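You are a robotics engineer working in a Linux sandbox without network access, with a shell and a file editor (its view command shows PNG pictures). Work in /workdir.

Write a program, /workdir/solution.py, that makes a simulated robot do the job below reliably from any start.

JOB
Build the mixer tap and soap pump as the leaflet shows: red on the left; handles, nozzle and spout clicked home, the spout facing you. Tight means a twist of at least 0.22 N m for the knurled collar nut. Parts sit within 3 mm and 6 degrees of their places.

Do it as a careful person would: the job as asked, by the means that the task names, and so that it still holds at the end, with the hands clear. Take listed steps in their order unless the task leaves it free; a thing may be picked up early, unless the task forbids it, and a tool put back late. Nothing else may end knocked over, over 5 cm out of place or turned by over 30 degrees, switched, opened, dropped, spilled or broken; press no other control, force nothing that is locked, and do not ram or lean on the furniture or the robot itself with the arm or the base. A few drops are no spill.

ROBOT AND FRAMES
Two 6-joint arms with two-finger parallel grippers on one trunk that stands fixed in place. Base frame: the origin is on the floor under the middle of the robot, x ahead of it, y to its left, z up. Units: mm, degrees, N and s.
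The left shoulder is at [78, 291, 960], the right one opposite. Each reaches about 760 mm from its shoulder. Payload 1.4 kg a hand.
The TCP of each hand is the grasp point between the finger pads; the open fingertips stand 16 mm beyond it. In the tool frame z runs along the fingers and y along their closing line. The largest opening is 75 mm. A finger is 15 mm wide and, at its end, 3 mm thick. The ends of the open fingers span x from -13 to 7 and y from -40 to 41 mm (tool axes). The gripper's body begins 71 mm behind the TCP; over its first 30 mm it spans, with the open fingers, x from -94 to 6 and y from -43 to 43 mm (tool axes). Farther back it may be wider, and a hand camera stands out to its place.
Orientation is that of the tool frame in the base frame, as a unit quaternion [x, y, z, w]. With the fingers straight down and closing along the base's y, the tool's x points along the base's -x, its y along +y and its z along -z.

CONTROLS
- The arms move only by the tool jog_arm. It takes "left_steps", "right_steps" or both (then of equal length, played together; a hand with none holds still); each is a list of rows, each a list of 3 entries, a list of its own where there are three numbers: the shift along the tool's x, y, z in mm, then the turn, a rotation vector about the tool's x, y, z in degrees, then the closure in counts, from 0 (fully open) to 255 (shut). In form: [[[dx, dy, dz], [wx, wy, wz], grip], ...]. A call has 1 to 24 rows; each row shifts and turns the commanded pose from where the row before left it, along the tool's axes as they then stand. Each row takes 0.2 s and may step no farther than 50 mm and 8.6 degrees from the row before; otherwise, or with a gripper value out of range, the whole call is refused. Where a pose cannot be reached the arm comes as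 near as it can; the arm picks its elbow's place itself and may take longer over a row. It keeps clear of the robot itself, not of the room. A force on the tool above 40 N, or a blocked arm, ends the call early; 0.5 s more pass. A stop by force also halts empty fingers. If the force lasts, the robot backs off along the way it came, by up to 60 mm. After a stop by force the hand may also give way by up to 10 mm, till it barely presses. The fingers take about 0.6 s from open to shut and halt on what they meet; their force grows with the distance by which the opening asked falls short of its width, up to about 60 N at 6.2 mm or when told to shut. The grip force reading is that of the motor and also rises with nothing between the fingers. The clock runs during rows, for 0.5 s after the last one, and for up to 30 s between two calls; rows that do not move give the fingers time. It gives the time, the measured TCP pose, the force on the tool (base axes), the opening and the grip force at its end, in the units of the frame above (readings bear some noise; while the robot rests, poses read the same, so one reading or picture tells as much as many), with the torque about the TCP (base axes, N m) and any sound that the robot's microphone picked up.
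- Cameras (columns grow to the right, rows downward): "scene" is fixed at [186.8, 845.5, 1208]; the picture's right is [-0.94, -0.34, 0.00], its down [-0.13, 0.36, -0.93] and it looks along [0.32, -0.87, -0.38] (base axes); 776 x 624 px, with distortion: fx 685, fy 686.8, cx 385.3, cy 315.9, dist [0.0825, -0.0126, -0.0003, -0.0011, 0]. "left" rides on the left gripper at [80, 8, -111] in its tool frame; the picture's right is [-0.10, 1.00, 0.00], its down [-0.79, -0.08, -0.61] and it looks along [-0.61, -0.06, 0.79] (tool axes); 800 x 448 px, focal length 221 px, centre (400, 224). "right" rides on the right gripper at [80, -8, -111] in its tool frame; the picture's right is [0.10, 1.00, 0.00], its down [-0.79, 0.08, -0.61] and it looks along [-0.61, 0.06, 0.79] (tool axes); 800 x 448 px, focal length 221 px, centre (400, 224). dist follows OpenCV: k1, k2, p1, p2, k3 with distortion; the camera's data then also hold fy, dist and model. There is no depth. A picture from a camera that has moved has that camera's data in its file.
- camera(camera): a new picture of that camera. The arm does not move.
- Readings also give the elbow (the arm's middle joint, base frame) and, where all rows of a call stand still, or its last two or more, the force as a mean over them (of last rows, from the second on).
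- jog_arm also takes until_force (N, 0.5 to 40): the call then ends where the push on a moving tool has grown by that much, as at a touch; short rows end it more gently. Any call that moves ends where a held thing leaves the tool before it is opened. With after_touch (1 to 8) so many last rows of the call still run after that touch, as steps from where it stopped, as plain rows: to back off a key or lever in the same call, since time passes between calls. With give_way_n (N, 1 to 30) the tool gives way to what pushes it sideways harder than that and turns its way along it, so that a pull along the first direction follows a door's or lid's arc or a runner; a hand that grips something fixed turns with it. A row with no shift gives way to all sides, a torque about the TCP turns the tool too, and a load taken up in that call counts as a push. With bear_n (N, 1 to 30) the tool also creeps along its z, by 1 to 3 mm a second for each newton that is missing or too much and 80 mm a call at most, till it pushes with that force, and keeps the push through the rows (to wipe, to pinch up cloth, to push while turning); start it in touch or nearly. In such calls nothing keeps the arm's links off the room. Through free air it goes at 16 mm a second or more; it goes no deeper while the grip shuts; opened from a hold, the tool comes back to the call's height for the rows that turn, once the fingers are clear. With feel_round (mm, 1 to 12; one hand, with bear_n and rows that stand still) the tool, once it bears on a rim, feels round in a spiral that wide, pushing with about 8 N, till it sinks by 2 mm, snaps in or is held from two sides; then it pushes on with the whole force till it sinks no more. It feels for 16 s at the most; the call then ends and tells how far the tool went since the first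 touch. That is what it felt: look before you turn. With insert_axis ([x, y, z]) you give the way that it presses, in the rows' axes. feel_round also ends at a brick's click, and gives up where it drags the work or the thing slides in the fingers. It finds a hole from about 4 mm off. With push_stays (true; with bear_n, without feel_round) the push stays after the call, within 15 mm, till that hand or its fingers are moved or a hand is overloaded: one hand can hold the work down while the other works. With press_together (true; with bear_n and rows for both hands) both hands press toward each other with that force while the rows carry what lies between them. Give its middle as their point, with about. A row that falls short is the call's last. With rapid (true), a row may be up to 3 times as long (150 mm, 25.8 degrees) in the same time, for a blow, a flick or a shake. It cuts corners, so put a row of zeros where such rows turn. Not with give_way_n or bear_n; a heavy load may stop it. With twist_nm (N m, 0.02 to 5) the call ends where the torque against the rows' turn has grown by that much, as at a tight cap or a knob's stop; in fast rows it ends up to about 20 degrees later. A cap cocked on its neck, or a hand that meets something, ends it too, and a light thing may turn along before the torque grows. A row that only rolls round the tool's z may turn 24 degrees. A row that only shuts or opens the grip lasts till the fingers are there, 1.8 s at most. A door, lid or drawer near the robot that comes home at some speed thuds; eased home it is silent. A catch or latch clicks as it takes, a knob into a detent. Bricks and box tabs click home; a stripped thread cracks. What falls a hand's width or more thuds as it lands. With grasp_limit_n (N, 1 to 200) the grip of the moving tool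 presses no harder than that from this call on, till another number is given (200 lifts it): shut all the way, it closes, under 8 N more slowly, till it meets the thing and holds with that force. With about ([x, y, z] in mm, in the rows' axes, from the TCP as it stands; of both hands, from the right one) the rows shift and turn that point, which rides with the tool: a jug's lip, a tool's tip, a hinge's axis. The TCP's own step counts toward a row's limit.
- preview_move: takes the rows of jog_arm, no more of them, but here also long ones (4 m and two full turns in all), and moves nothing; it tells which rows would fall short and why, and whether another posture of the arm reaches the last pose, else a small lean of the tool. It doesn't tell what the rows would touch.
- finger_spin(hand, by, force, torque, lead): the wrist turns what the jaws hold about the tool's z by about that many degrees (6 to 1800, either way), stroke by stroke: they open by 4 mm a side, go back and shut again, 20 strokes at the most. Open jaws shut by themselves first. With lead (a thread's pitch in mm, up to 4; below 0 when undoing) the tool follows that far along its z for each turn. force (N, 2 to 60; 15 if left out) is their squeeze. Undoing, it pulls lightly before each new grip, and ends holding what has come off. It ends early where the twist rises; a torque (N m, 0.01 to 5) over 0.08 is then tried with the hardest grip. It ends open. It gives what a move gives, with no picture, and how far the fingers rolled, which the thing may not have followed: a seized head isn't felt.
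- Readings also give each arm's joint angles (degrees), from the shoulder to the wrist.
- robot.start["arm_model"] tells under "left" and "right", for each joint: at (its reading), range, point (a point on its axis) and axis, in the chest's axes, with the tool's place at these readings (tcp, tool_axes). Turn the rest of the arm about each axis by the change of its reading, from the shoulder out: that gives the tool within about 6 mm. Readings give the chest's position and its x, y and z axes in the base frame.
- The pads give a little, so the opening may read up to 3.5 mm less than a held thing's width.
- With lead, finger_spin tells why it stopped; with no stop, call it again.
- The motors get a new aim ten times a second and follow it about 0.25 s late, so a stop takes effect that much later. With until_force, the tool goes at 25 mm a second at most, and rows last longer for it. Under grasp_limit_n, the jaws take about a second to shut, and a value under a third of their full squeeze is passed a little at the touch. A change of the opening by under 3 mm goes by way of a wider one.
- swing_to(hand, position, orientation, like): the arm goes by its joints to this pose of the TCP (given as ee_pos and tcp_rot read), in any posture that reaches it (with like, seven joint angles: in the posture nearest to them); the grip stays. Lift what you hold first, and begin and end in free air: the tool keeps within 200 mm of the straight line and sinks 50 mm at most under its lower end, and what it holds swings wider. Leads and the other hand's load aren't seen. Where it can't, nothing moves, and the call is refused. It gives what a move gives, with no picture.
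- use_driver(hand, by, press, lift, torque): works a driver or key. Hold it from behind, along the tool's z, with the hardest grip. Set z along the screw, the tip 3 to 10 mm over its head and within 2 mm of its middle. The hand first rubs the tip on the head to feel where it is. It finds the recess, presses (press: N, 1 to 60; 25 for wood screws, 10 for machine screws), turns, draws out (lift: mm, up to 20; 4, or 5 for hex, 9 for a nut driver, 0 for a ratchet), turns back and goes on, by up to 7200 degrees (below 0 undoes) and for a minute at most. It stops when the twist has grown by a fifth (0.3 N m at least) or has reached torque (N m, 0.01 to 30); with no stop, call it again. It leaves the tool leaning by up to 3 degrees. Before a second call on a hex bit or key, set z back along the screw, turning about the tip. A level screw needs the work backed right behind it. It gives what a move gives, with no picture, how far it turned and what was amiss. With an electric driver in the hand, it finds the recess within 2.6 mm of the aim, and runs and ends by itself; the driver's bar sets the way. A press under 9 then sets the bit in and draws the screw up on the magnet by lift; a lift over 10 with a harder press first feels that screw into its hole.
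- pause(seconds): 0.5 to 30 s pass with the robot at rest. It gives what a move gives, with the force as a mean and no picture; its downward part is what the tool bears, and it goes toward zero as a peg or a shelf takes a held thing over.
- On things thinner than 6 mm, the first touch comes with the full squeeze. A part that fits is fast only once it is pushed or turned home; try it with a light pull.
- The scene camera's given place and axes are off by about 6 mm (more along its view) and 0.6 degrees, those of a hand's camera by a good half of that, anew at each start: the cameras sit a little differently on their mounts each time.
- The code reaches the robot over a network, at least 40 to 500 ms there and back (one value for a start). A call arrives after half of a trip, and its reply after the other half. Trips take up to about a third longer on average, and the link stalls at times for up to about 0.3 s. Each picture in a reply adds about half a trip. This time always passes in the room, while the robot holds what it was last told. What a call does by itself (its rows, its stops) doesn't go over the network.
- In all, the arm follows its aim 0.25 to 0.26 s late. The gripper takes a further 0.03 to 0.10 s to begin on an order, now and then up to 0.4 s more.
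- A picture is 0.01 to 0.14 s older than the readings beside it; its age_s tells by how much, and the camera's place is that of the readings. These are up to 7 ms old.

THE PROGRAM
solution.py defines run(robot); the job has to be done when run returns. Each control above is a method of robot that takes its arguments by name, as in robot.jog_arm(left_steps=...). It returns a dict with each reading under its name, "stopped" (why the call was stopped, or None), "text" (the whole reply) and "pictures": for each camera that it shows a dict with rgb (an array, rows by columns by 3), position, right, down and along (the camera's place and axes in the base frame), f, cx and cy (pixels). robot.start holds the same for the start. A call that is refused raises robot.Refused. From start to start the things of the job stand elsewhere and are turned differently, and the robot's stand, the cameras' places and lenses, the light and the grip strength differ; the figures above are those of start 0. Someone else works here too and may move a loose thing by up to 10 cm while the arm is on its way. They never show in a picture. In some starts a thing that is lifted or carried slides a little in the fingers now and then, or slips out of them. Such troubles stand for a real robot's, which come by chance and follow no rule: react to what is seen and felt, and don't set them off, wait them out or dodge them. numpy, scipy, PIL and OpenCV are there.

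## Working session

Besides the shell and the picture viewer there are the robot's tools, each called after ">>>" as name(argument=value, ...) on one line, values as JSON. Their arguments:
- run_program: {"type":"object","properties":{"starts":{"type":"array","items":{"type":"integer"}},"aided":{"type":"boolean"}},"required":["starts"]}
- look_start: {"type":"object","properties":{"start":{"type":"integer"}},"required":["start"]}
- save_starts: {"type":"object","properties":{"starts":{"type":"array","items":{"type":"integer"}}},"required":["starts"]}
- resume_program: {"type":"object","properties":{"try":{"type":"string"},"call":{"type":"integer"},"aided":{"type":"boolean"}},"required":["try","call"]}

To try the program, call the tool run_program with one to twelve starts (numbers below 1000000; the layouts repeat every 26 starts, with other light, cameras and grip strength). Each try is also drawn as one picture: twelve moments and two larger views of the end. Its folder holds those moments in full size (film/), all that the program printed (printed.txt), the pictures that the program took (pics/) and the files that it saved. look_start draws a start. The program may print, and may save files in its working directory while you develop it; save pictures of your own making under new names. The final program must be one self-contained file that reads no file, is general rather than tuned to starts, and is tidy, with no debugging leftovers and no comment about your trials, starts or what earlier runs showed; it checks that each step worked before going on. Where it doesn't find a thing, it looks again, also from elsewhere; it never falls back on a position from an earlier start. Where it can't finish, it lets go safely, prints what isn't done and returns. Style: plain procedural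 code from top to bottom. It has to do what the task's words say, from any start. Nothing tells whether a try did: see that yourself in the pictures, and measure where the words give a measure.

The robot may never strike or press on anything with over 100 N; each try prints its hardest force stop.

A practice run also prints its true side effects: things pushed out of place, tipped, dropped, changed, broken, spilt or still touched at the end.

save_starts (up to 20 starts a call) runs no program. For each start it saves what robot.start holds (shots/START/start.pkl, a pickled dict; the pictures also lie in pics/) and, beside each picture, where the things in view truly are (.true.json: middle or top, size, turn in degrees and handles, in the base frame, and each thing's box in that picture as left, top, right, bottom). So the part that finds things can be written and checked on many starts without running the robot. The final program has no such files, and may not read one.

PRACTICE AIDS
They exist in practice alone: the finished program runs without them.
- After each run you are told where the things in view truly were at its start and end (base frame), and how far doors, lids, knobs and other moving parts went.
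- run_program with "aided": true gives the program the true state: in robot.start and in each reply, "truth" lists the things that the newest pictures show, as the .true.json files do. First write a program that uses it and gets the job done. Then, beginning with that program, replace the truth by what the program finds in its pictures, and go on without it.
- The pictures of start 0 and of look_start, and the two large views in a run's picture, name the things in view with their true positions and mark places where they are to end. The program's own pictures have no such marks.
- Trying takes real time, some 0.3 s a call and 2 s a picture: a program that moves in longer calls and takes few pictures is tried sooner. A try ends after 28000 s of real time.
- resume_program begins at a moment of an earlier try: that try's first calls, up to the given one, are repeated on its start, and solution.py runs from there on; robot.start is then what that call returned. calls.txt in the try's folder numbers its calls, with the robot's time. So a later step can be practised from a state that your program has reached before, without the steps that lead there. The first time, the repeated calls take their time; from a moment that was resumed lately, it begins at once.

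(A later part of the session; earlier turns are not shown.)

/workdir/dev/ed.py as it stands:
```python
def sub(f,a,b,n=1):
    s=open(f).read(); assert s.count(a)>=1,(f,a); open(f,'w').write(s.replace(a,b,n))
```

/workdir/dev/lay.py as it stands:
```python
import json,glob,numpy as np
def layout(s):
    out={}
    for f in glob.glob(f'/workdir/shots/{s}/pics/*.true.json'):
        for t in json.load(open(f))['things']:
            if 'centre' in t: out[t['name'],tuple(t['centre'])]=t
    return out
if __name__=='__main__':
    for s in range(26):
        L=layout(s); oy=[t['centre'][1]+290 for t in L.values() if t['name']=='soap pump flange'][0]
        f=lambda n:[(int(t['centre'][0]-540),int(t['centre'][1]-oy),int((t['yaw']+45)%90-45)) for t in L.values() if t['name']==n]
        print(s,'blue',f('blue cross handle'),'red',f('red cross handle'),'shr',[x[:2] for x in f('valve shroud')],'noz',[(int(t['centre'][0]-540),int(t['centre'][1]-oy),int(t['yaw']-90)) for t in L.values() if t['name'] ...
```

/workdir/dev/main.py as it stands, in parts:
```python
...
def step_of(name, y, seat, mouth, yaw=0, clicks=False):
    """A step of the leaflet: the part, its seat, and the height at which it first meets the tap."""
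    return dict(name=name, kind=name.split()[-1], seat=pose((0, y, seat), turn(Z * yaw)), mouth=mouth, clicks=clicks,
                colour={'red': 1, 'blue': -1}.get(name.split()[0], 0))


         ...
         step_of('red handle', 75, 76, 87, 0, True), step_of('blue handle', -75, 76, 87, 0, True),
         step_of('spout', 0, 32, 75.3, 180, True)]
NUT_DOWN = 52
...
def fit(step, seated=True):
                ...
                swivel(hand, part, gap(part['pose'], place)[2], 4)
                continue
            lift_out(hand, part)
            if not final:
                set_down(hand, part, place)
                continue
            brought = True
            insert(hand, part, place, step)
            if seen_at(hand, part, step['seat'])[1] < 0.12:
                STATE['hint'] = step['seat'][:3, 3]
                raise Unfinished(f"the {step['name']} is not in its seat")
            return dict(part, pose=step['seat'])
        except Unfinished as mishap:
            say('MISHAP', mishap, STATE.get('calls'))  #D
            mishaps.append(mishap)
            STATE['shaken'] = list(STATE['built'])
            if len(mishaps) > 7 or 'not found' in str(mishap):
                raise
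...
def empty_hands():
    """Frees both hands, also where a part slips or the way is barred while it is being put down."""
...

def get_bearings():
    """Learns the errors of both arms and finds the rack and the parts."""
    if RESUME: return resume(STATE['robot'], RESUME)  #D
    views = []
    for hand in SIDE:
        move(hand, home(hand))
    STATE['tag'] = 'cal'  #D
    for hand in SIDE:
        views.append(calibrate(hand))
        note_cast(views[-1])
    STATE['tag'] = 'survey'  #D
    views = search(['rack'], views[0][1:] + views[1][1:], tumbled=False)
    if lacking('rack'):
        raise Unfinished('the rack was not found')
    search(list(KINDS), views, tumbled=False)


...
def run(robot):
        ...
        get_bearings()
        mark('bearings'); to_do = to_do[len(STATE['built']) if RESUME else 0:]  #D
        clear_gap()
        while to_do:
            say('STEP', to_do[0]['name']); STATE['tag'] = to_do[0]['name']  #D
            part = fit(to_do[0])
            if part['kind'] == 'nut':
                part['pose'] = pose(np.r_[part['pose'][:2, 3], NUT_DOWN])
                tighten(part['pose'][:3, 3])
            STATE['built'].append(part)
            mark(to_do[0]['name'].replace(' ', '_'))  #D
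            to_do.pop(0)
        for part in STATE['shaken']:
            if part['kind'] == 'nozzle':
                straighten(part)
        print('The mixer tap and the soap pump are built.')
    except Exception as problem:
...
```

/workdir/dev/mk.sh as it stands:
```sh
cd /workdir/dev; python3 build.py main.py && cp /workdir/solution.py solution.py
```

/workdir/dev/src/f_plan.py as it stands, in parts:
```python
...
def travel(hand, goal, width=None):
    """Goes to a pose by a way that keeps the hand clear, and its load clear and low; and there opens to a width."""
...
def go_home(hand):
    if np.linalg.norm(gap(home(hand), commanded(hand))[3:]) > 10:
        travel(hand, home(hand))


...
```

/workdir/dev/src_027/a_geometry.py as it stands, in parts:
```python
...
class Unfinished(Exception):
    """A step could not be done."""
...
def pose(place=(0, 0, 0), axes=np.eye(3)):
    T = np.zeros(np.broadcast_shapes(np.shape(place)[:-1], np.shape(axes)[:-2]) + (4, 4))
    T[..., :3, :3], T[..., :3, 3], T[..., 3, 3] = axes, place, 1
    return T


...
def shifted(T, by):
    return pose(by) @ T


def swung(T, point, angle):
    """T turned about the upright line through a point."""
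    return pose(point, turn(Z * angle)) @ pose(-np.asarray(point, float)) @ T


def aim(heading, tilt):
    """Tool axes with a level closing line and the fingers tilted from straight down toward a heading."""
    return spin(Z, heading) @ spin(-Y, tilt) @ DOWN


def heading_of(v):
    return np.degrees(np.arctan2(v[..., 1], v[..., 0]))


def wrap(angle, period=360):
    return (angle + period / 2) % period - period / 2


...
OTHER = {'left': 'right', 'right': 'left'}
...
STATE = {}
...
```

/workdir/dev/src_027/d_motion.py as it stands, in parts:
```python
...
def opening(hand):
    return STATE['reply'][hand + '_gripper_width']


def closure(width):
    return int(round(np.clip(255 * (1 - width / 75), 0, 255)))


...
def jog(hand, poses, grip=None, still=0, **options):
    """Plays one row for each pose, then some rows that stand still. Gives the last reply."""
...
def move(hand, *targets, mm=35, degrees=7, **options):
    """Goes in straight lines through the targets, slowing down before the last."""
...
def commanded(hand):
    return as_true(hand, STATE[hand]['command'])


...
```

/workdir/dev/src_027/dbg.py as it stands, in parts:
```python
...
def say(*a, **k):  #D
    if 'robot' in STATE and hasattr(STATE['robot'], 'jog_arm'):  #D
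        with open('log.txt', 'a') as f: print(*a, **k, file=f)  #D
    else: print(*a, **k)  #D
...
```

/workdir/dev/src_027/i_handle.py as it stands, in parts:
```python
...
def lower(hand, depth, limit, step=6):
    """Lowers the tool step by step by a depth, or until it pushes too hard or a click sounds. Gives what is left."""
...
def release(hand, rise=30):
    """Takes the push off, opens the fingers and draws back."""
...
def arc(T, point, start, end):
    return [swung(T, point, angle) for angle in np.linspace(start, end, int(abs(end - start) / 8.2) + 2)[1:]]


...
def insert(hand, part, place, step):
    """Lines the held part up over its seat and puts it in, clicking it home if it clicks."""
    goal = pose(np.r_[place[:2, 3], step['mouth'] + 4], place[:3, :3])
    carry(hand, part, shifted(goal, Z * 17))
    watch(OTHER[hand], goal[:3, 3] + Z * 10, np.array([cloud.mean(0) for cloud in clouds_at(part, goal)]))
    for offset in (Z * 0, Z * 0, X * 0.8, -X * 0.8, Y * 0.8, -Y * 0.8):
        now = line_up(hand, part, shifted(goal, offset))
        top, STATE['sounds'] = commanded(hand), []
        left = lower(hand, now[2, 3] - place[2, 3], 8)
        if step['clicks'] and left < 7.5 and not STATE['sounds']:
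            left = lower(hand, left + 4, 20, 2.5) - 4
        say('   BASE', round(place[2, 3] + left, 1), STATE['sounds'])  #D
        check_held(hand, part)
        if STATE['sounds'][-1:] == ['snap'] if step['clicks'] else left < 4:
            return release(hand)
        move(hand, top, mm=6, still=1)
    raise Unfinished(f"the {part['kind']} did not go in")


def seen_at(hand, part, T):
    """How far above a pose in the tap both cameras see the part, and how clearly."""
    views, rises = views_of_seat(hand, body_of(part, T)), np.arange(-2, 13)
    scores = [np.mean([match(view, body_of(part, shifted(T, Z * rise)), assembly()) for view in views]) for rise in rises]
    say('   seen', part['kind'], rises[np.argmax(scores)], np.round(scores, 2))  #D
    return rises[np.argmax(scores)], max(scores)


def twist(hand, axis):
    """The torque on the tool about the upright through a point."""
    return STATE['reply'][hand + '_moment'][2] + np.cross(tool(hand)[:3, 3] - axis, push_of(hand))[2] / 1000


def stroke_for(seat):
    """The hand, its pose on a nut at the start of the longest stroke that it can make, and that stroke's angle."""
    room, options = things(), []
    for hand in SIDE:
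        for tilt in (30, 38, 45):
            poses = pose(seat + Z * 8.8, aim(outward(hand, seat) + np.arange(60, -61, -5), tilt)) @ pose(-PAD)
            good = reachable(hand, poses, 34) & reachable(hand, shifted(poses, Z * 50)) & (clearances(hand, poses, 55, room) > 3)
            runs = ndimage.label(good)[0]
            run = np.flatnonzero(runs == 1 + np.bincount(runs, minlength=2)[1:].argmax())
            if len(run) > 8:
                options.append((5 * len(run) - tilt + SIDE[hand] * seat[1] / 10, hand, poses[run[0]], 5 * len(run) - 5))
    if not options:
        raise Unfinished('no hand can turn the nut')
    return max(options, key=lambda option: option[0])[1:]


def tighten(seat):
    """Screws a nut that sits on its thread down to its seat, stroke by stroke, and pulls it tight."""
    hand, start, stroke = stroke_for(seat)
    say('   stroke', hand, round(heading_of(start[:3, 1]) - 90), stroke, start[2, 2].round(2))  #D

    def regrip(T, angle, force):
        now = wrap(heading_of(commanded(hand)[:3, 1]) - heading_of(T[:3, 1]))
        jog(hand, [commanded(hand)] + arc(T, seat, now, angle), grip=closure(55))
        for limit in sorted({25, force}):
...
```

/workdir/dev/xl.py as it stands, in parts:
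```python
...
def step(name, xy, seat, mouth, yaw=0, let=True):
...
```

```bash
cd /workdir/dev; cat > /tmp/e1.py <<'E'
from ed import sub
f='src/i_handle.py'
s=open(f).read()
i=s.index('def tighten(seat):')
s=s[:i]+'''def grip_nut(hand, T, seat, angle, force):
    """Swings the open fingers round a nut to an angle from a pose and shuts them. Gives how much higher they found it."""
    now = wrap(heading_of(commanded(hand)[:3, 1]) - heading_of(T[:3, 1]))
    way, up = [commanded(hand)] + arc(T, seat, now, angle), 0
    for _ in range(4):
        jog(hand, way, grip=closure(55))
        for limit in sorted({25, force}):
            jog(hand, [], grip=255, still=2, grasp_limit_n=limit)
        if abs(opening(hand) - 41) < 3:
            return up
        up += 2.5 if opening(hand) > 41 else -2.5
        say('   REGRIP', up)  #D
        way = [commanded(hand)] * 3 + [swung(shifted(T, Z * up), seat, angle)] * 3
    jog(hand, [], grip=closure(55), still=3)
    move(hand, shifted(commanded(hand), Z * 45), mm=12, still=2)
    raise Unfinished('the nut is not on its thread')


def tighten(seat):
    """Screws a nut that sits on its thread down to its seat, stroke by stroke, and pulls it tight."""
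    hand, start, stroke = stroke_for(seat)
    say('   stroke', hand, round(heading_of(start[:3, 1]) - 90), stroke, start[2, 2].round(2))  #D
    go_home(OTHER[hand])
    over, up = swung(shifted(start, Z * 6), seat, -5), 0
    travel(hand, shifted(over, Z * 45), 58)
    move(hand, over, mm=12, still=1)
    for so_far in range(0, 2900, stroke):
        T = shifted(start, Z * max(0, 6 - so_far / 240))
        up += grip_nut(hand, shifted(T, Z * up), seat, 0, 25)
        if jog(hand, arc(shifted(T, Z * up), seat, 0, -stroke), twist_nm=0.12)['stopped'] or so_far > 1600:
            up += grip_nut(hand, shifted(T, Z * up), seat, min(0, 30 - stroke / 2), 200)
            peak = 0
            for _ in range(min(stroke, 60) // 3):
                jog(hand, [swung(commanded(hand), seat, -3)], still=1)
                peak = max(peak, twist(hand, seat))
                if peak > 0.5:
                    break
            say('   TWIST', so_far, round(peak, 2))  #D
            if peak > 0.4:
                jog(hand, [swung(commanded(hand), seat, 2)], still=1)
                return release(hand, 45)
    release(hand, 45)
    raise Unfinished('the nut did not get tight')
'''
open(f,'w').write(s)
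sub(f,"pose(seat + Z * 8.8, aim(","pose(seat + Z * (5 + tilt / 7), aim(")
sub(f,"left = lower(hand, left + 4, 20, 2.5) - 4","left = lower(hand, left + 6, 20, 2.5) - 6")
sub(f,"    for offset in (Z * 0, Z * 0, X * 0.8, -X * 0.8, Y * 0.8, -Y * 0.8):\n","    for count, offset in enumerate([Z * 0, Z * 0, X * 0.8, -X * 0.8, Y * 0.8, -Y * 0.8]):\n")
sub(f,"if step['clicks'] else left < 4:","if step['clicks'] else left < min(2.6 + count / 2, 4):")
sub('main.py',"step_of('spout', 0, 32, 75.3, 180, True)","step_of('spout', 0, 30, 75.3, 180, True)")
sub('main.py',"""            if seen_at(hand, part, step['seat'])[1] < 0.12:
""","""            rise, score = seen_at(hand, part, step['seat'])
            if score < 0.12 or rise > 5 and not step['clicks']:
""")
sub('main.py',"""def get_bearings():""",'''def persist(action, *arguments):
    """Does something, and starts it over, twice at the most, if it goes wrong."""
    for _ in range(2):
        try:
            return action(*arguments)
        except Unfinished as mishap:
            say('MISHAP', mishap, STATE.get('calls'))  #D
            empty_hands()
    return action(*arguments)


def get_bearings():''')
sub('main.py',"tighten(part['pose'][:3, 3])","persist(tighten, part['pose'][:3, 3])")
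E
python3 /tmp/e1.py; grep -n "^PAD\|PAD =" src/*.py; cat src/a_geometry.py | sed -n 1,60p; cat src/e_calibrate.py
```

```text
src/h_grips.py:6:PAD, TILTS = np.array([0.5, 0, 14]), np.arange(-180, 180, 5)
"""Builds the mixer tap and the soap pump.

All places are in the tap's frame: the origin is on the deck under the spout socket, x points away
from the robot, y to the left and z up. Units are mm, degrees and N. Poses are 4 x 4 matrices.
"""
import re

import cv2
import numpy as np
from scipy import ndimage
from scipy.optimize import differential_evolution, least_squares
from scipy.spatial.transform import Rotation
import pickle, time, os  #D
np.set_printoptions(precision=2, suppress=True, linewidth=220)  #D


class Unfinished(Exception):
    """A step could not be done."""


# ---------------------------------------------------------------- poses

X, Y, Z = np.eye(3)
DOWN = np.diag([-1.0, 1.0, -1.0])


def unit(v):
    return v / np.maximum(np.linalg.norm(v, axis=-1, keepdims=True), 1e-9)


def turn(vector):
    return Rotation.from_rotvec(vector, degrees=True).as_matrix()


def turn_of(T):
    return Rotation.from_matrix(T[:3, :3]).as_rotvec(degrees=True)


def spin(axis, angles):
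    return turn(np.multiply.outer(angles, axis))


def pose(place=(0, 0, 0), axes=np.eye(3)):
    T = np.zeros(np.broadcast_shapes(np.shape(place)[:-1], np.shape(axes)[:-2]) + (4, 4))
    T[..., :3, :3], T[..., :3, 3], T[..., 3, 3] = axes, place, 1
    return T


def inv(T):
    return pose(-T[:3, 3] @ T[:3, :3], T[:3, :3].T)


def apply(T, points):
    return np.asarray(points, float) @ T[:3, :3].T + T[:3, 3]


def apply_each(poses, points):
    return points @ poses[..., :3, :3].swapaxes(-1, -2) + poses[..., None, :3, 3]




# ---------------------------------------------------------------- calibration

# How far the six joint readings, the arm's foot and the tool's frame may be off.
ERROR_SPREAD = np.array([1, 2, 2, 4, 3, 3, 3, 3, 6, 60, 60, 60, 0.4, 0.4, 0.4, 1, 1, 1.0])
PLAY = np.array([0.12, 0.12, 0.12, 0.6, 0.6, 0.6])


def set_up(robot):
    STATE.clear()
    STATE.update(robot=robot, reply=robot.start, built=[], loose=[], sounds=[], hint=np.zeros(3), grips={},
                 unknown=shape(), shaken=[], chance=np.random.default_rng(0))
    for hand, side in SIDE.items():
        stand = pose(np.array(robot.start['chest position']) + [60, 300 * side, 0])
        axes = dict(right=[-0.0973 * side, 0.9952, 0], down=[-0.7871, -0.0771 * side, -0.612],
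                    along=[-0.6091, -0.0594 * side, 0.7909], position=[80.28, 7.8 * side, -110.55])
        STATE[hand] = dict(stand=stand, foot=stand, errors=np.zeros(18), sightings=[], grip=0, load=None,
                           given_mount=camera_pose(axes), mount=camera_pose(axes), command=read_pose(robot.start, hand))


def find_mount(hand, views):
    """Finds where the hand's camera really sits from the fingers' outline in its pictures."""
    arm = STATE[hand]
    given, bare = arm['given_mount'], silhouette(np.eye(4))
    views = [dict(rgb=view['rgb'], camera=given, mask=bare) for view in views]
    fingers, span = finger_shape(hand, 75), np.arange(-15, 15.1, 1.2)
    motions = motions_in(np.eye(4), grid([0], [0], [0], span, span[4:-4], span))
    start = motions[np.argmax(sum(sweep(view, fingers, motions, 1.5) for view in views))]
    T, score, _ = refine(views, fingers, start, given, [0.5] * 3 + [6] * 3, (4, 3, 2, 2), expected=np.eye(4))
    say('mount', hand, gap(given, inv(T) @ given), round(score, 2))  #D
    if score < 0.55:
        raise Unfinished(f'the {hand} camera does not show its fingers')
    arm['mount'] = inv(T) @ given


def assembly():
    return joined(TAP, *map(body_of, STATE['built']))


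def sight_tap(view, cover=shape(), rough=False):
    """Corrects a view's camera pose by the tap's outline and keeps it as a sighting. Tells if that worked."""
    tap, span = assembly(), np.arange(-6, 6.1)
    if rough:
        motions = motions_in(view['camera'], grid(*[1.15 * span] * 3, [0], [0], [0]))
        T = motions[np.argmax(sweep(view, tap, motions, 2, 8))]
        T, _, information = refine([view], tap, T, view['camera'], [6] * 3 + [20] * 3, (10, 7, 5, 3, 2, 2), cover, 3.0)
    else:
        motions = motions_in(view['camera'], grid([0], [0], [0], *[1.5 * span] * 3))
        T = motions[np.argmax(sweep(view, tap, motions, 1.5, 4, cover))]
        T, _, information = refine([view], tap, T, view['camera'], [1.5] * 3 + [6] * 3, (5, 3, 2, 2), cover, 3.0, np.eye(4))
    score = match(dict(view, camera=inv(T) @ view['camera']), tap, cover)
    say('   tap', view['hand'], gap(view['camera'], inv(T) @ view['camera']), round(score, 2))  #D
    if score < 0.35:
        return False
    view['camera'] = inv(T) @ view['camera']
    doubt = 4 * np.linalg.inv(information) + np.diag(PLAY ** 2)
    STATE[view['hand']]['sightings'].append((view['joints'], view['camera'], np.linalg.inv(np.linalg.cholesky(doubt))))
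    return True


def fit_errors(hand):
    """Fits the errors of the arm's readings to all its sightings of the tap."""
    arm = STATE[hand]

    def misses(errors):
        return np.concatenate([weight @ gap(camera, true_pose(hand, joints, errors) @ arm['mount'])
                               for joints, camera, weight in arm['sightings']] + [errors / ERROR_SPREAD])

    arm['errors'] = least_squares(misses, arm['errors'], loss='soft_l1', f_scale=2, x_scale=ERROR_SPREAD,
                                  max_nfev=12).x


def search_tap(view):
    """The tap's pose in a view whose camera pose is in the robot's base frame, or None."""
    found = []
    edge_maps(view, 3)
    for x, y, z in grid([480, 600], [-140, 0, 140], [775, 800, 825]):
        middle, span = pose((x, y, z)), np.arange(-72, 73, 6)
        motions = motions_in(middle, grid([0], [0], np.arange(-16, 17, 4), span, span, [0]))
        seen = dict(view, camera=inv(middle) @ view['camera'])
        scores = sweep(seen, TAP, inv(middle) @ motions @ middle, 3, 12)
        found.append((scores.max(), motions[scores.argmax()] @ middle))
    best, best_score = None, 0.4
    edge_maps(view, 0.5)
    for _, T in sorted(found, key=lambda f: -f[0])[:6]:
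        seen = dict(view, camera=inv(T) @ view['camera'])
        fix = refine([seen], TAP, np.eye(4), np.eye(4), [5] * 3 + [25] * 3, (12, 9, 7, 5, 4, 3, 2, 2), spacing=3.0)[0]
        seen['camera'] = inv(T @ fix) @ view['camera']
        score = match(seen, TAP) * np.all(np.abs(project(seen['camera'], grid([0], [-200, 110], [0])) - MIDDLE) < MIDDLE)
        say(round(score, 2), end=' ')  #D
        if score > best_score:
            best, best_score = T @ fix, score
    say('search', view['hand'], None if best is None else gap(np.eye(4), best), round(best_score, 2))  #D
    return best


def home(hand):
    return STATE[hand]['foot'] @ pose((190, 70 * SIDE[hand], 50), aim(20 * SIDE[hand], 15))


def calibrate(hand):
    """Finds the tap, then looks at it from several postures to learn the errors of the arm's readings. Gives the views."""
    arm, side = STATE[hand], SIDE[hand]
    for x, y, z, heading in ((400, 100, 1030, -15), (400, 0, 1030, 0), (380, 220, 1040, -35), (430, -80, 1030, -15)):
        move(hand, pose((x, y * side, z), aim(heading * side, 25)), grip=0, still=2)
        view = look(hand)
        tap = search_tap(view)
        if tap is not None:
            break
    else:
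        raise Unfinished('the tap was not found')
    seen_from = inv(tap) @ view['camera']
    arm['foot'] = inv(pose(tap[:3, 3], turn(Z * heading_of(tap[:3, 0])))) @ arm['stand']
    view['camera'], views = seen_from, [view]
    sight_tap(view)
    fit_errors(hand)
    for x, y, z, heading, tilt, lean in CALIBRATION_POSES:
        T = pose((x, y * side, z), aim(heading * side, tilt) @ turn(X * lean * side))
        if reachable(hand, T):
            move(hand, T, still=2)
            views.append(look(hand))
            if sight_tap(views[-1], rough=len(arm['sightings']) < 4):
                fit_errors(hand)
    if len(arm['sightings']) < 5:
        raise Unfinished(f'the {hand} camera lost sight of the tap')
    find_mount(hand, views[::2])
    fit_errors(hand)
    say('errors', hand, arm['errors'])  #D
    move(hand, shifted(commanded(hand), Z * 70 - X * 110))
    move(hand, home(hand))
    return [dict(masked(view, silhouette(arm['mount'], BODY, *finger_clouds(1, 75), *finger_clouds(-1, 75))),
                 camera=true_pose(hand, view['joints']) @ arm['mount']) for view in views]


CALIBRATION_POSES = ((-70, 70, 170, -15, 35, 0), (-40, 0, 150, 15, 40, 0), (-40, 140, 160, -70, 30, 0),
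                     (-130, 60, 140, -10, 10, 0), (-150, 200, 130, -45, 25, 15), (-10, 260, 200, -65, 45, -15),
                     (-150, -60, 170, 25, 30, -10), (-30, 75, 130, -25, 35, 0))Traceback (most recent call last):
  File "/tmp/e1.py", line 1, in <module>
    from ed import sub
ModuleNotFoundError: No module named 'ed'
```

```bash
cd /workdir/dev; cat src/h_grips.py; cat mock.py | head -120
```

```text
# ---------------------------------------------------------------- choosing grips
# The grips on a part are listed by hold, tilt and side. A table of values has -inf for those that will not do.

PAD, TILTS = np.array([0.5, 0, 14]), np.arange(-180, 180, 5)


def grips_of(part):
    """The tool's poses in the part's frame for all grips, and their values as far as the part itself goes."""
    if part['kind'] not in STATE['grips']:
        poses = np.array([pose(axes=spin(Z, ANY)) @ pose((h['ahead'], 0, h['height']), aim(h['skew'], TILTS))[:, None]
                          @ pose(Z * h['depth'] - PAD) for h in part['holds']])
        values, step = np.full(poses.shape[:3], -np.inf), part['period'] // 10
        for i, h in enumerate(part['holds']):
            balls, radii = hand_balls('left', h['width'] + 5)
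            for side in h['sides'][h['sides'] < part['period']] // 10:
                gaps = distances(apply_each(poses[i, :, side], balls), part['shape'], 65.0)
                free = np.all(gaps - radii > np.where(radii > 0, 4, 1.5), 1)
                values[i, free, side::step] = h['merit']
        STATE['grips'][part['kind']] = poses, values
    return STATE['grips'][part['kind']]


def wide(h):
    return min(75, h['width'] + h['play'])


def ease(hand, part, T, lift, among=True, margin=0.5):
    """How well the hand can work with each grip on the part at pose T, and a lift above it."""
    grips, values = grips_of(part)
    values, room = np.where(among, values, -np.inf), things(part)
    for h, grips_here, values_here in zip(part['holds'], grips, values):
        listed = values_here > -np.inf
        poses = T @ grips_here[listed]
        slope = np.degrees(np.arcsin(np.abs(poses[:, 2, 1]).clip(0, 1)))
        tilt = np.degrees(np.arctan2(-poses[:, 2, 0], -poses[:, 2, 2]))
        off = np.abs(wrap(heading_of(poses[:, :3, 1]) - 90 - outward(hand, poses[:, :3, 3])))
        value = np.where((slope < 22) & (np.abs(tilt - 12.5) < 59) & (off < 92),
                         -np.abs(tilt - 30) / 4 - off / 15 - slope / 2, -np.inf)
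        for up in (0, lift):
            if np.any(value > -np.inf):
                value[value > -np.inf] += np.where(reachable(hand, shifted(poses[value > -np.inf], Z * up), 33), 0, -np.inf)
        for up, rough in ((30, True), (3, False)):
            if np.any(value > -np.inf):
                balls, radii = hand_balls(hand, wide(h), rough)
                points = apply_each(poses[value > -np.inf], balls)
                gaps = distances(points + Z * up, room, 65.0) - radii
                over = points[..., 2] - radii - TABLE
                fingers = gaps[:, radii == 0].min(1)
                rest = np.minimum(gaps, over)[:, radii > 0].min(1)
                free = (fingers > margin) & (rest > 4) & (over[:, radii == 0].min(1) > 1)
                value[value > -np.inf] += np.where(free, np.minimum(fingers, 8) / 2 + np.minimum(rest, 20) / 4, -np.inf)
        values_here[listed] += value
    return values


def ease_at_seat(hand, part, seat, lift):
    """The ease of the grips that leave the part free to go in, the arm room to steer it and the other hand a view."""
    poses = seat @ grips_of(part)[0]
    free = np.zeros(poses.shape[:3], bool)
    free[0, (TILTS >= 15) & (TILTS <= part['steepest'])] = True
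    for yaw in (-15, 15) if part['period'] > 10 else ():
        free[free] = reachable(hand, swung(shifted(poses[free], Z * lift), seat[:3, 3], yaw))
    outward_by = SIDE[hand] * wrap(heading_of(poses[..., :3, 1]) - 90)
    return ease(hand, part, seat, lift, free) - np.maximum(outward_by + 10, 0) / 4


def folded(part, values):
    """For each grip, the best value among the grips that the part's symmetry makes alike."""
    step = part['period'] // 10
    return np.tile(values.reshape(*values.shape[:2], -1, step).max(2), 36 // step)


def best_grip(part, starts, ends, T):
    """The grip that is best in both hands' tables for two poses: value, hand, grip and the part's second pose."""
    totals = {hand: starts[hand] + folded(part, ends[hand]) for hand in SIDE}
    hand = max(SIDE, key=lambda h: totals[h].max())
    grip = np.unravel_index(totals[hand].argmax(), totals[hand].shape)
    turns = np.arange(0, 360, part['period'])
    by = turns[np.argmax(ends[hand][grip[:2]][(grip[2] + turns // 10) % 36])]
    return totals[hand].max(), hand, grip, T @ pose(axes=turn(Z * by))


def free_spots(part):
    """Some places on the table in front of the deck, those with the most room first."""
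    spots = grid(np.arange(-195, -109, 21), np.arange(-200, 251, 25), [TABLE])
    values = np.minimum(distances(spots + Z * 10, things(part)), 90) - np.abs(spots[:, 1]) / 10 - np.abs(spots[:, 0] + 160) / 10
    for _ in range(9):
        spot = spots[values.argmax()]
        values[np.linalg.norm(spots - spot, axis=1) < 55] = -np.inf
        yield spot


def stopovers(part):
    """Batches of places at which to let go of the part, with the poses that it then falls into; upright ones first."""
    if part['in_hole'] and part['kind'] == 'spout':
        yield [[(T, T) for T in part['pose'] @ pose(axes=spin(Z, np.arange(-150, 151, 10)))]]
    spots = list(free_spots(part))
    for axes, slack in part['rests']:
        for lean in [lean for lean in (0, 10, 20, 30, 40, 60, 75, 85) if lean <= slack]:
            ways = [Y] if not lean else [Y, -Y, X, -X] if part['period'] == 360 else [Y, -Y] if axes[2, 2] < 0.999 else [Y]
            yield [[(resting(part, turn(Z * yaw) @ turn(way * lean) @ axes, spot), resting(part, turn(Z * yaw) @ axes, spot))
                    for way in ways for yaw in yaws_of(part, turn(way * lean) @ axes, 30)] for spot in spots]


def has_room(part, T):
    """Whether the part is clear of other things at a pose, or all the way round to it if it stays in its hole."""
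    if np.linalg.norm(T[:3, 3] - part['pose'][:3, 3]) < 1 and part['in_hole']:
        points = np.vstack([cloud for way in between(part['pose'], T, 9, 10) for cloud in clouds_at(part, way)])
        return distances(points[points[:, 2] > 20], things(part)).min() > 14
    points = np.vstack(clouds_at(part, T))
    return distances(points, things(part)).min() > 14 and points[:, 0].min() > -240


def relay(part, starts, ends=None):
    """The best move to a stopover from which the part can go on: hand, grip and pose; or None."""
    usable = {hand: folded(part, starts[hand]) > -np.inf for hand in SIDE}
    for batches in stopovers(part):
        best = (-np.inf,)
        for count, batch in enumerate(batches):
            for T, fallen in batch:
                value, *step = best_grip(part, starts, {h: ease(h, part, T, 30, usable[h]) for h in SIDE}, T)
                if value + 30 > best[0] and has_room(part, T):
                    if ends:
                        among = {h: fallen[2, 2] < 0.999 or folded(part, ends[h]) > -np.inf for h in SIDE}
                        there = {h: ease(h, part, fallen, part['lift'] + 15, among[h]) for h in SIDE}
                        choice = max(np.sum(folded(part, there[h]).max((0, 2)) > -np.inf) for h in SIDE)
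                        value += max(best_grip(part, there, ends, T)[0], choice - 150)
                    best = max(best, (value, *step), key=lambda option: option[0])
            if best[0] > 35 - 12 * count:
                break
        if best[0] > -np.inf:
            return best[1:]


def plan(part, goal, lift, whim, direct):
    """The next move of a part on its way to a goal: the hand, its grip, where to put it and whether that is the goal.

    Whim is how much chance goes into the choice, so that a failed move is not simply repeated. None if no grip fits.
    """
    ends = {hand: ease_at_seat(hand, part, goal, lift) for hand in SIDE}
    for margin in (3, 0.5):
        starts = {hand: ease(hand, part, part['pose'], part['lift'] + 15, margin=margin)
                  + whim * STATE['chance'].random(ends[hand].shape) for hand in SIDE}
        value, *step = best_grip(part, starts, ends, goal)
        if direct and value > -np.inf:
            return *step, True
        step = relay(part, starts, ends) if max(starts[hand].max() for hand in SIDE) > -np.inf else None
        if step:
            return *step, False
"""Offline mock: perfect robot and perfect vision; checks planning, clearances and run time."""
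import sys,time,pickle,importlib.util,os,io,contextlib,traceback
import numpy as np
from lay import layout
spec=importlib.util.spec_from_file_location('sol','/workdir/dev/solution.py'); M=importlib.util.module_from_spec(spec); spec.loader.exec_module(M)
globals().update({k:v for k,v in vars(M).items() if not k.startswith('__')})
REF=pickle.load(open('/workdir/runs/023_start7/state.pkl','rb'))
BLUE={5:(99,108,-45),8:(86,49,24),4:(62,176,23),6:(76,212,35),11:(94,180,47)}
class Refused(Exception): pass
class Robot:
    Refused=Refused
    def __init__(s,n):
        s.start=pickle.load(open(f'/workdir/shots/{n}/start.pkl','rb')); s.t=0; s.cmd={h:read_pose(s.start,h) for h in SIDE}; s.w={h:75. for h in SIDE}; s.thing={h:None for h in SIDE}; s.worst=[]; s.calls=0; s.cpu=time.process_time(); s.longest=0
    def reply(s):
        r=dict(stopped=None,text='',time_s=round(s.t,1))
        for h in SIDE:
            T=s.cmd[h]; q=inverse(inv(STATE[h]['stand'])@T); A=turn(Z*q[0])
            r.update({h+'_ee_pos':T[:3,3],h+'_tcp_rot':Rotation.from_matrix(T[:3,:3]).as_quat(),h+'_force':[0,0,0],h+'_moment':[0,0,0],h+'_gripper_width':s.w[h],h+'_finger_force':0,
              h+'_elbow':apply(STATE[h]['stand'],A@(X*20+turn(Y*q[1])@Z*264))})
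        return r
    def jog_arm(s,left_steps=None,right_steps=None,**o):
        h='left' if left_steps else 'right'; rows=left_steps or right_steps; assert 1<=len(rows)<=24
        dt=time.process_time()-s.cpu; s.longest=max(s.longest,dt); s.t+=min(30,dt); poses=[]
        for d,w,g in rows:
            assert np.linalg.norm(d)<=50 and np.linalg.norm(w)<=8.6 and 0<=g<=255
            s.cmd[h]=s.cmd[h]@nudge(np.r_[w,d]); poses.append(as_true(h,s.cmd[h]))
        s.w[h]=max(75*(1-g/255),(s.thing[h] or 0)-1.5)
        if g<255: s.thing[h]=None if STATE[h]['load'] is None and not s.keep else s.thing[h]
        s.t+=0.2*len(rows)+0.5+0.3; s.calls+=1
        STATE['reply']=s.reply()
        P=np.array(poses); q=joints_for(h,P)
        if not reachable(h,P,24).all(): s.worst.append((STATE.get('tag'),'REACH',s.who(),q[np.argmin(reachable(h,P,24))].round()))
        room=joined(TABLE_TOP,things(s.skip),arm_shape(OTHER[h]))
        c=clearance(h,poses,s.w[h],room)
        if c<1.5: s.worst.append((STATE.get('tag'),'CLEAR',s.who(),round(c,1)))
        if s.skip is not None and s.skip['kind']=='spout' and s.w[h]>25:
            c=clearance(h,poses,s.w[h],body_of(s.skip,s.last if s.who()=='release' else None))
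            if c<5: s.worst.append((STATE.get('tag'),'SELF',s.who(),round(c,1)))
        if STATE[h]['load'] is not None: s.last=as_true(h,s.cmd[h])@STATE[h]['load']['held']
        if STATE[h]['load'] is not None and s.who() in('travel',):
            c=distances(apply_each(P,load_points(h)).reshape(-1,3),room).min()
            if c<3: s.worst.append((STATE.get('tag'),'LOAD',s.who(),round(c,1)))
        s.cpu=time.process_time()
        return STATE['reply']
    keep=False; skip=None
    def who(s):
        return [f.name for f in traceback.extract_stack() if f.filename.endswith('solution.py') and f.name not in('jog','move','settle')][-1]
def world(n):
    L=layout(n); O=np.array([540,15,795.]); out=[]
    for k,t in L.items():
        if k[0]=='soap pump flange': O[1]=t['centre'][1]+290
    for k,t in L.items():
        kind=k[0].split()[-1]
        if kind not in KINDS or KINDS[kind]['berth']: continue
        c=np.array(t['centre'])-O; c[2]=TABLE; yaw=t['yaw']-90
        if kind=='nozzle': c=c-turn(Z*yaw)@X*21.5
        out.append(dict(new_part(kind,pose(c,turn(Z*yaw))),tint={'red':.3,'blue':-.3}.get(k[0].split()[0],0)))
    R=pose((-100,-290,TABLE)); out.append(new_part('rack',R))
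    for k in('flange','pump','spout'): out.append(dict(new_part(k,R@pose(KINDS[k]['berth'],turn(Z*float(os.environ.get('YAW',[t['yaw']-90 for kk,t in L.items() if kk[0]=='swivel spout'][0])))@KINDS[k]['lean'])),in_hole=True))
    if not any(p['kind']=='handle' and p['tint']<0 for p in out):
        x,y,a=BLUE.get(n,(60,190,10)); out.append(dict(new_part('handle',pose((x,y,TABLE),turn(Z*a))),tint=-.3))
    if sum(p['kind']=='shroud' for p in out)<2: out.append(new_part('shroud',pose((-180,60,TABLE))))
    return out
LOG=[]
class Late(list):
    def __iter__(s): return iter(s[int(os.environ.get('SKIP',0)):])
def install(n,tumble=None,seed=0):
    R=Robot(n); rng=np.random.default_rng(seed+n); pending=[]
    def say(*a,**k): LOG.append(' '.join(map(str,a)))
    M.say=say; M.note=M.keep=M.mark=lambda *a,**k:None; M.dump=lambda *a:None
    def bearings():
        for h in SIDE:
            STATE[h].update({k:REF[h][k] for k in('errors','mount','foot')})
            if n in(11,12): STATE[h]['foot']=shifted(STATE[h]['foot'],Y*100)
            STATE[h]['command']=R.cmd[h]=STATE[h]['stand']@forward(joints_for(h,home(h)))
        STATE['reply']=R.reply(); STATE['loose']=world(n); R.t=150
        for _ in range(int(os.environ.get('SKIP',0))):
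            st=M.STEPS.pop(0); p=M.preferred(st); forget(p,0); STATE['built'].append(dict(p,pose=st['seat']))
        for p in STATE['loose']:
            if tumble and p['kind']!='rack' and tumble(p):
                for _ in range(500):
                    rests=[a for a,_ in p['rests'] if a[2,2]<.999]
                    T=resting(p,turn(Z*rng.uniform(0,360))@rests[rng.integers(len(rests))],np.r_[rng.uniform(-215,60),rng.uniform(-380,300),TABLE])
                    pts=np.vstack(clouds_at(p,T))
                    if distances(pts,things(p)).min()>8 and pts[:,0].min()>-245 and not hidden(pts,Z*1e5,things(p)).any(): break
                p.update(pose=T,in_hole=False)
    M.get_bearings=bearings
    def look(h): R.t+=.6; return dict(hand=h,camera=tool(h)@STATE[h]['mount'])
    M.look=look
    def locate(view,part,span):
        h=view['hand']; m=middle_of(part); own=silhouette(STATE[h]['mount'],BODY,*finger_clouds(1,opening(h)),*finger_clouds(-1,opening(h)))
        pts=outline(body_of(part),view['camera'][:3,3],3)[0]; pts=pts[~hidden(pts,view['camera'][:3,3],body_of(part))]
        f=np.mean(~pixel(own,project(view['camera'],pts))&~hidden(pts,view['camera'][:3,3],things(part)))
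        if f<.4: R.worst.append((STATE['tag'],'SIGHT',span,round(f,2)))
        return part['pose']
    M.locate=locate
    def search(kinds,views=(),tumbled=True,seat=None):
        for p in pending[:]: STATE['loose'].append(p); pending.remove(p); R.t+=15
        return []
    M.search=search; M.straighten=lambda p:None
    _grasp,_set,_tight,_lower,_rel,_app=M.grasp,M.set_down,M.tighten,M.lower,M.release,M.approach
    def approach(h,part,*a): R.skip=part; _app(h,part,*a)
    _drag=M.push_out
    def drag(part):
        _drag(part)
        if not any(p is part for p in STATE['loose']): pending.append(dict(part,pose=shifted(part["pose"],unit((STATE["hint"]-middle_of(part))*[1,1,0])*35)))
    M.push_out=drag
    def grasp(h,part): R.thing[h]=part['hold']['width']; R.keep=True; _grasp(h,part); R.keep=False
    def set_down(h,part,place):
        _set(h,part,place)
        if place[2,2]<=.999:
            up=place[2,:3]; axes=max([a for a,_ in part['rests']],key=lambda a:a[2]@up if part['period']==360 else -abs(np.arccos(np.clip(a[2,2],-1,1))-np.arccos(np.clip(up[2],-1,1)))+(.6*(a[2,2]>.999) if part['kind']=='handle' else 0))
            best=min(range(0,360,3),key=lambda y:np.linalg.norm(gap(pose(axes=turn(Z*y)@axes),pose(axes=place[:3,:3]))[:3]) if part['period']==360 else -(turn(Z*y)@axes)[:,2]@place[:3,2])
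            pending.append(dict(part,pose=resting(part,turn(Z*best)@axes,np.r_[apply(place,part['middle'])[:2],TABLE])))
    def tighten(seat):
        h='left' if seat[1]>0 else 'right'; R.thing[h]=42.4; R.keep=True; R.n=0
        try: return _tight(seat)
        finally: R.keep=False; R.thing[h]=None
    def lower(h,depth,limit,step=6):
        if limit==3: depth=5
```

```bash
cd /workdir/dev; export OMP_NUM_THREADS=1; PYTHONPATH=. python3 /tmp/e1.py && sh mk.sh && sed -n 120,170p mock.py; nproc; (time python3 mock.py plain 2 > m1.txt 2>&1) & (python3 mock.py plain 7 > m7.txt 2>&1) & (python3 mock.py plain 11 > m11.txt 2>&1) & wait; tail -n 12 m1.txt m7.txt m11.txt | cut -c1-400
```

```text
        if limit==3: depth=5
        left=_lower(h,depth,limit,step)
        if limit==20: STATE['sounds'].append('snap')
        return left
    M.approach,M.grasp,M.set_down,M.tighten,M.lower=approach,grasp,set_down,tighten,lower
    M.twist=lambda h,a:.6
    def measure_held(h,part,trust):
        R.t+=1.5; T=tool(h)@part['held']; o=OTHER[h]; cam=tool(o)@STATE[o]['mount']
        return T
    M.measure_held=measure_held; M.seen_at=lambda *a:(0,1)
    return R
if __name__=='__main__':
    mode=sys.argv[1]; verbose='v' in sys.argv
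    for n in [int(a) for a in sys.argv[2:] if a!='v']:
        LOG.clear(); t0=time.process_time()
        R=install(n,None if mode=='plain' else (lambda p:p['kind'] in mode.split(',') or mode=='all' and p['kind'] not in('spout',)))
        out=io.StringIO()
        try:
            with contextlib.redirect_stdout(out): M.STEPS=Late(M.STEPS); M.run(R)
        except Exception: traceback.print_exc()
        print('=====',n,out.getvalue().strip(),'robot time',round(R.t),'calls',R.calls,'cpu',round(time.process_time()-t0),'longest',round(R.longest,1))
        for l in LOG:
            if verbose or l.startswith(('MISHAP','FAILED','DRAG','   push','   way','   stroke')) or l.startswith('PLAN') and (' False ' in l or 'PLAN' in os.environ): print('  ',l)
        seen={}
        for w in R.worst: seen.setdefault(w[:3],[]).append(w[3])
        for k,v in seen.items(): print('   !',*k,len(v),v[0] if k[1]=='REACH' else min(v))
        sys.stdout.flush(); spec.loader.exec_module(M); globals().update({k:v for k,v in vars(M).items() if not k.startswith('__')})
1
==> m1.txt <==
===== 2 The mixer tap and the soap pump are built. robot time 1411 calls 503 cpu 78 longest 20.8
   DRAG blue handle [101.  89. -65.]
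      push left -178.2 [97. -4. 25. 18. -4. 34. 11.] [13.  5.  6.  6.  5.  5. 11.] [4.]
   PLAN blue handle left False [ 92.15 122.86 -65.  ] -> [-195.  -25.  -65.] hold 6 tilt 50 headings [-63, -60] lean 0
      stroke left 37 120 -0.87
      stroke right 87 120 -0.87
   PLAN soap nozzle right False [ -48.17 -405.27  -65.  ] -> [-174.  100.  -65.] hold 0 tilt 30 headings [-20, -250] lean 0
   PLAN spout right False [ -26. -290.  -59.] -> [ -26. -290.  -59.] hold 0 tilt 40 headings [-40, 60] lean 2
   ! gap REACH travel 1 [-16.  77.  24.  47. -19.  -7.]
   ! gap SIGHT 4 1 0.12

==> m7.txt <==
===== 7 The mixer tap and the soap pump are built. robot time 1350 calls 494 cpu 58 longest 1.7
      stroke left 37 120 -0.87
      stroke right 87 120 -0.87
   PLAN soap nozzle right False [  28.51 -413.91  -65.  ] -> [-153.    0.  -65.] hold 0 tilt 30 headings [-35, -250] lean 0
   PLAN blue handle left False [ 48. 197. -65.] -> [-153.    0.  -65.] hold 0 tilt 30 headings [-39, -30] lean 0
   PLAN spout right False [ -26. -290.  -59.] -> [ -26. -290.  -59.] hold 0 tilt 40 headings [-40, 60] lean 2
   ! soap nozzle CLEAR approach 1 0.7

==> m11.txt <==
===== 11 The mixer tap and the soap pump are built. robot time 1350 calls 494 cpu 57 longest 1.7
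      stroke left 22 110 -0.71
      stroke right 77 120 -0.87
   PLAN soap nozzle right False [ -31.38 -425.25  -65.  ] -> [-153.    0.  -65.] hold 0 tilt 30 headings [-24, 90] lean 0
   PLAN blue handle left False [ 94. 180. -65.] -> [-153.    0.  -65.] hold 0 tilt 35 headings [-43, -60] lean 0
   PLAN spout right False [ -26. -290.  -59.] -> [ -26. -290.  -59.] hold 0 tilt 40 headings [-40, 60] lean 2
real	1m51.602s
user	1m16.027s
sys	0m2.968s
```

```bash
cd /workdir/dev; cat mk.sh; grep -n "^RESUME" /workdir/solution.py; grep -n "def persist\|def grip_nut" /workdir/solution.py; cat src/dbg.py; cp -r src src_028; cp main.py main_028.py; df -h /workdir | tail -1
```

```text
cd /workdir/dev; python3 build.py main.py && cp /workdir/solution.py solution.py
1859:RESUME = ''  #D
1814:def grip_nut(hand, T, seat, angle, force):
2014:def persist(action, *arguments):


RESUME = ''  #D
def note(hand, options):  #D
    r = STATE['reply']; STATE['calls'] = STATE.get('calls', 0) + 1  #D
    STATE.setdefault('log', []).append(dict({k: v for k, v in r.items() if k != 'pictures'}, hand=hand, options=options, true=tool(hand), command=STATE[hand]['command'], call=STATE['calls']))  #D
    T = tool(hand); extra = [l for l in r['text'].split('\n') if not l.startswith(('time_s', 'left_', 'right_', 'chest', 'truth', 'left joints', 'right joints'))]  #D
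    say(' ', STATE['calls'], hand[0], r['time_s'], T[:3, 3].round(1), 'h%.0f t%.1f' % (heading_of(T[:3, 1]) - 90, np.degrees(np.arccos(-T[2, 2]))), 'lag', gap(STATE[hand]['command'], read_pose(r, hand))[3:].round(1), 'F', r.get(hand + '_mean force', r[hand + '_force']), 'M', r[hand + '_moment'], 'w', r[hand + '_gripper_width'], r[hand + '_finger_force'], options or '', r['stopped'] or '', ' | '.join(extra)[:300])  #D
def keep(view, picture):  #D
    STATE['calls'] = STATE.get('calls', 0) + 1; view['call'] = STATE['calls']  #D
    STATE.setdefault('views', []).append(dict(call=STATE['calls'], tag=STATE.get('tag'), hand=view['hand'], joints=view['joints'], width=opening(view['hand']), camera=view['camera'], picture=dict(picture, rgb=None)))  #D
def dump(name='state.pkl'):  #D
    pickle.dump({k: v for k, v in STATE.items() if k not in ('robot', 'grips') and (name == 'state.pkl' or k not in ('views', 'log'))} | {'reply': {k: v for k, v in STATE['reply'].items() if k != 'pictures'}, 'start_truth': STATE['robot'].start.get('truth')}, open(name, 'wb'))  #D
def say(*a, **k):  #D
    if 'robot' in STATE and hasattr(STATE['robot'], 'jog_arm'):  #D
        with open('log.txt', 'a') as f: print(*a, **k, file=f)  #D
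    else: print(*a, **k)  #D
def resume(robot, path):  #D
    STATE.clear(); STATE.update(pickle.load(open(path, 'rb'))); STATE.update(robot=robot, views=[], log=[], grips={}); STATE.setdefault('shaken', []); [p.update(KINDS[p['kind']]) for p in STATE['loose'] + STATE['built']]; STATE['reply'] = robot.start  #D
def mark(name):  #D
def tell(name='handle'):  #D
    for t in STATE['reply'].get('truth', []):  #D
        if name in t['name'] and 'centre' in t: say('      TRUTH', t['name'], np.array(t['centre']) - [540, 15, 795], 'tilt', t.get('tilt'), 'yaw', t.get('yaw'))  #D
/dev/vda        252G  7.0G   75G   9% /
```

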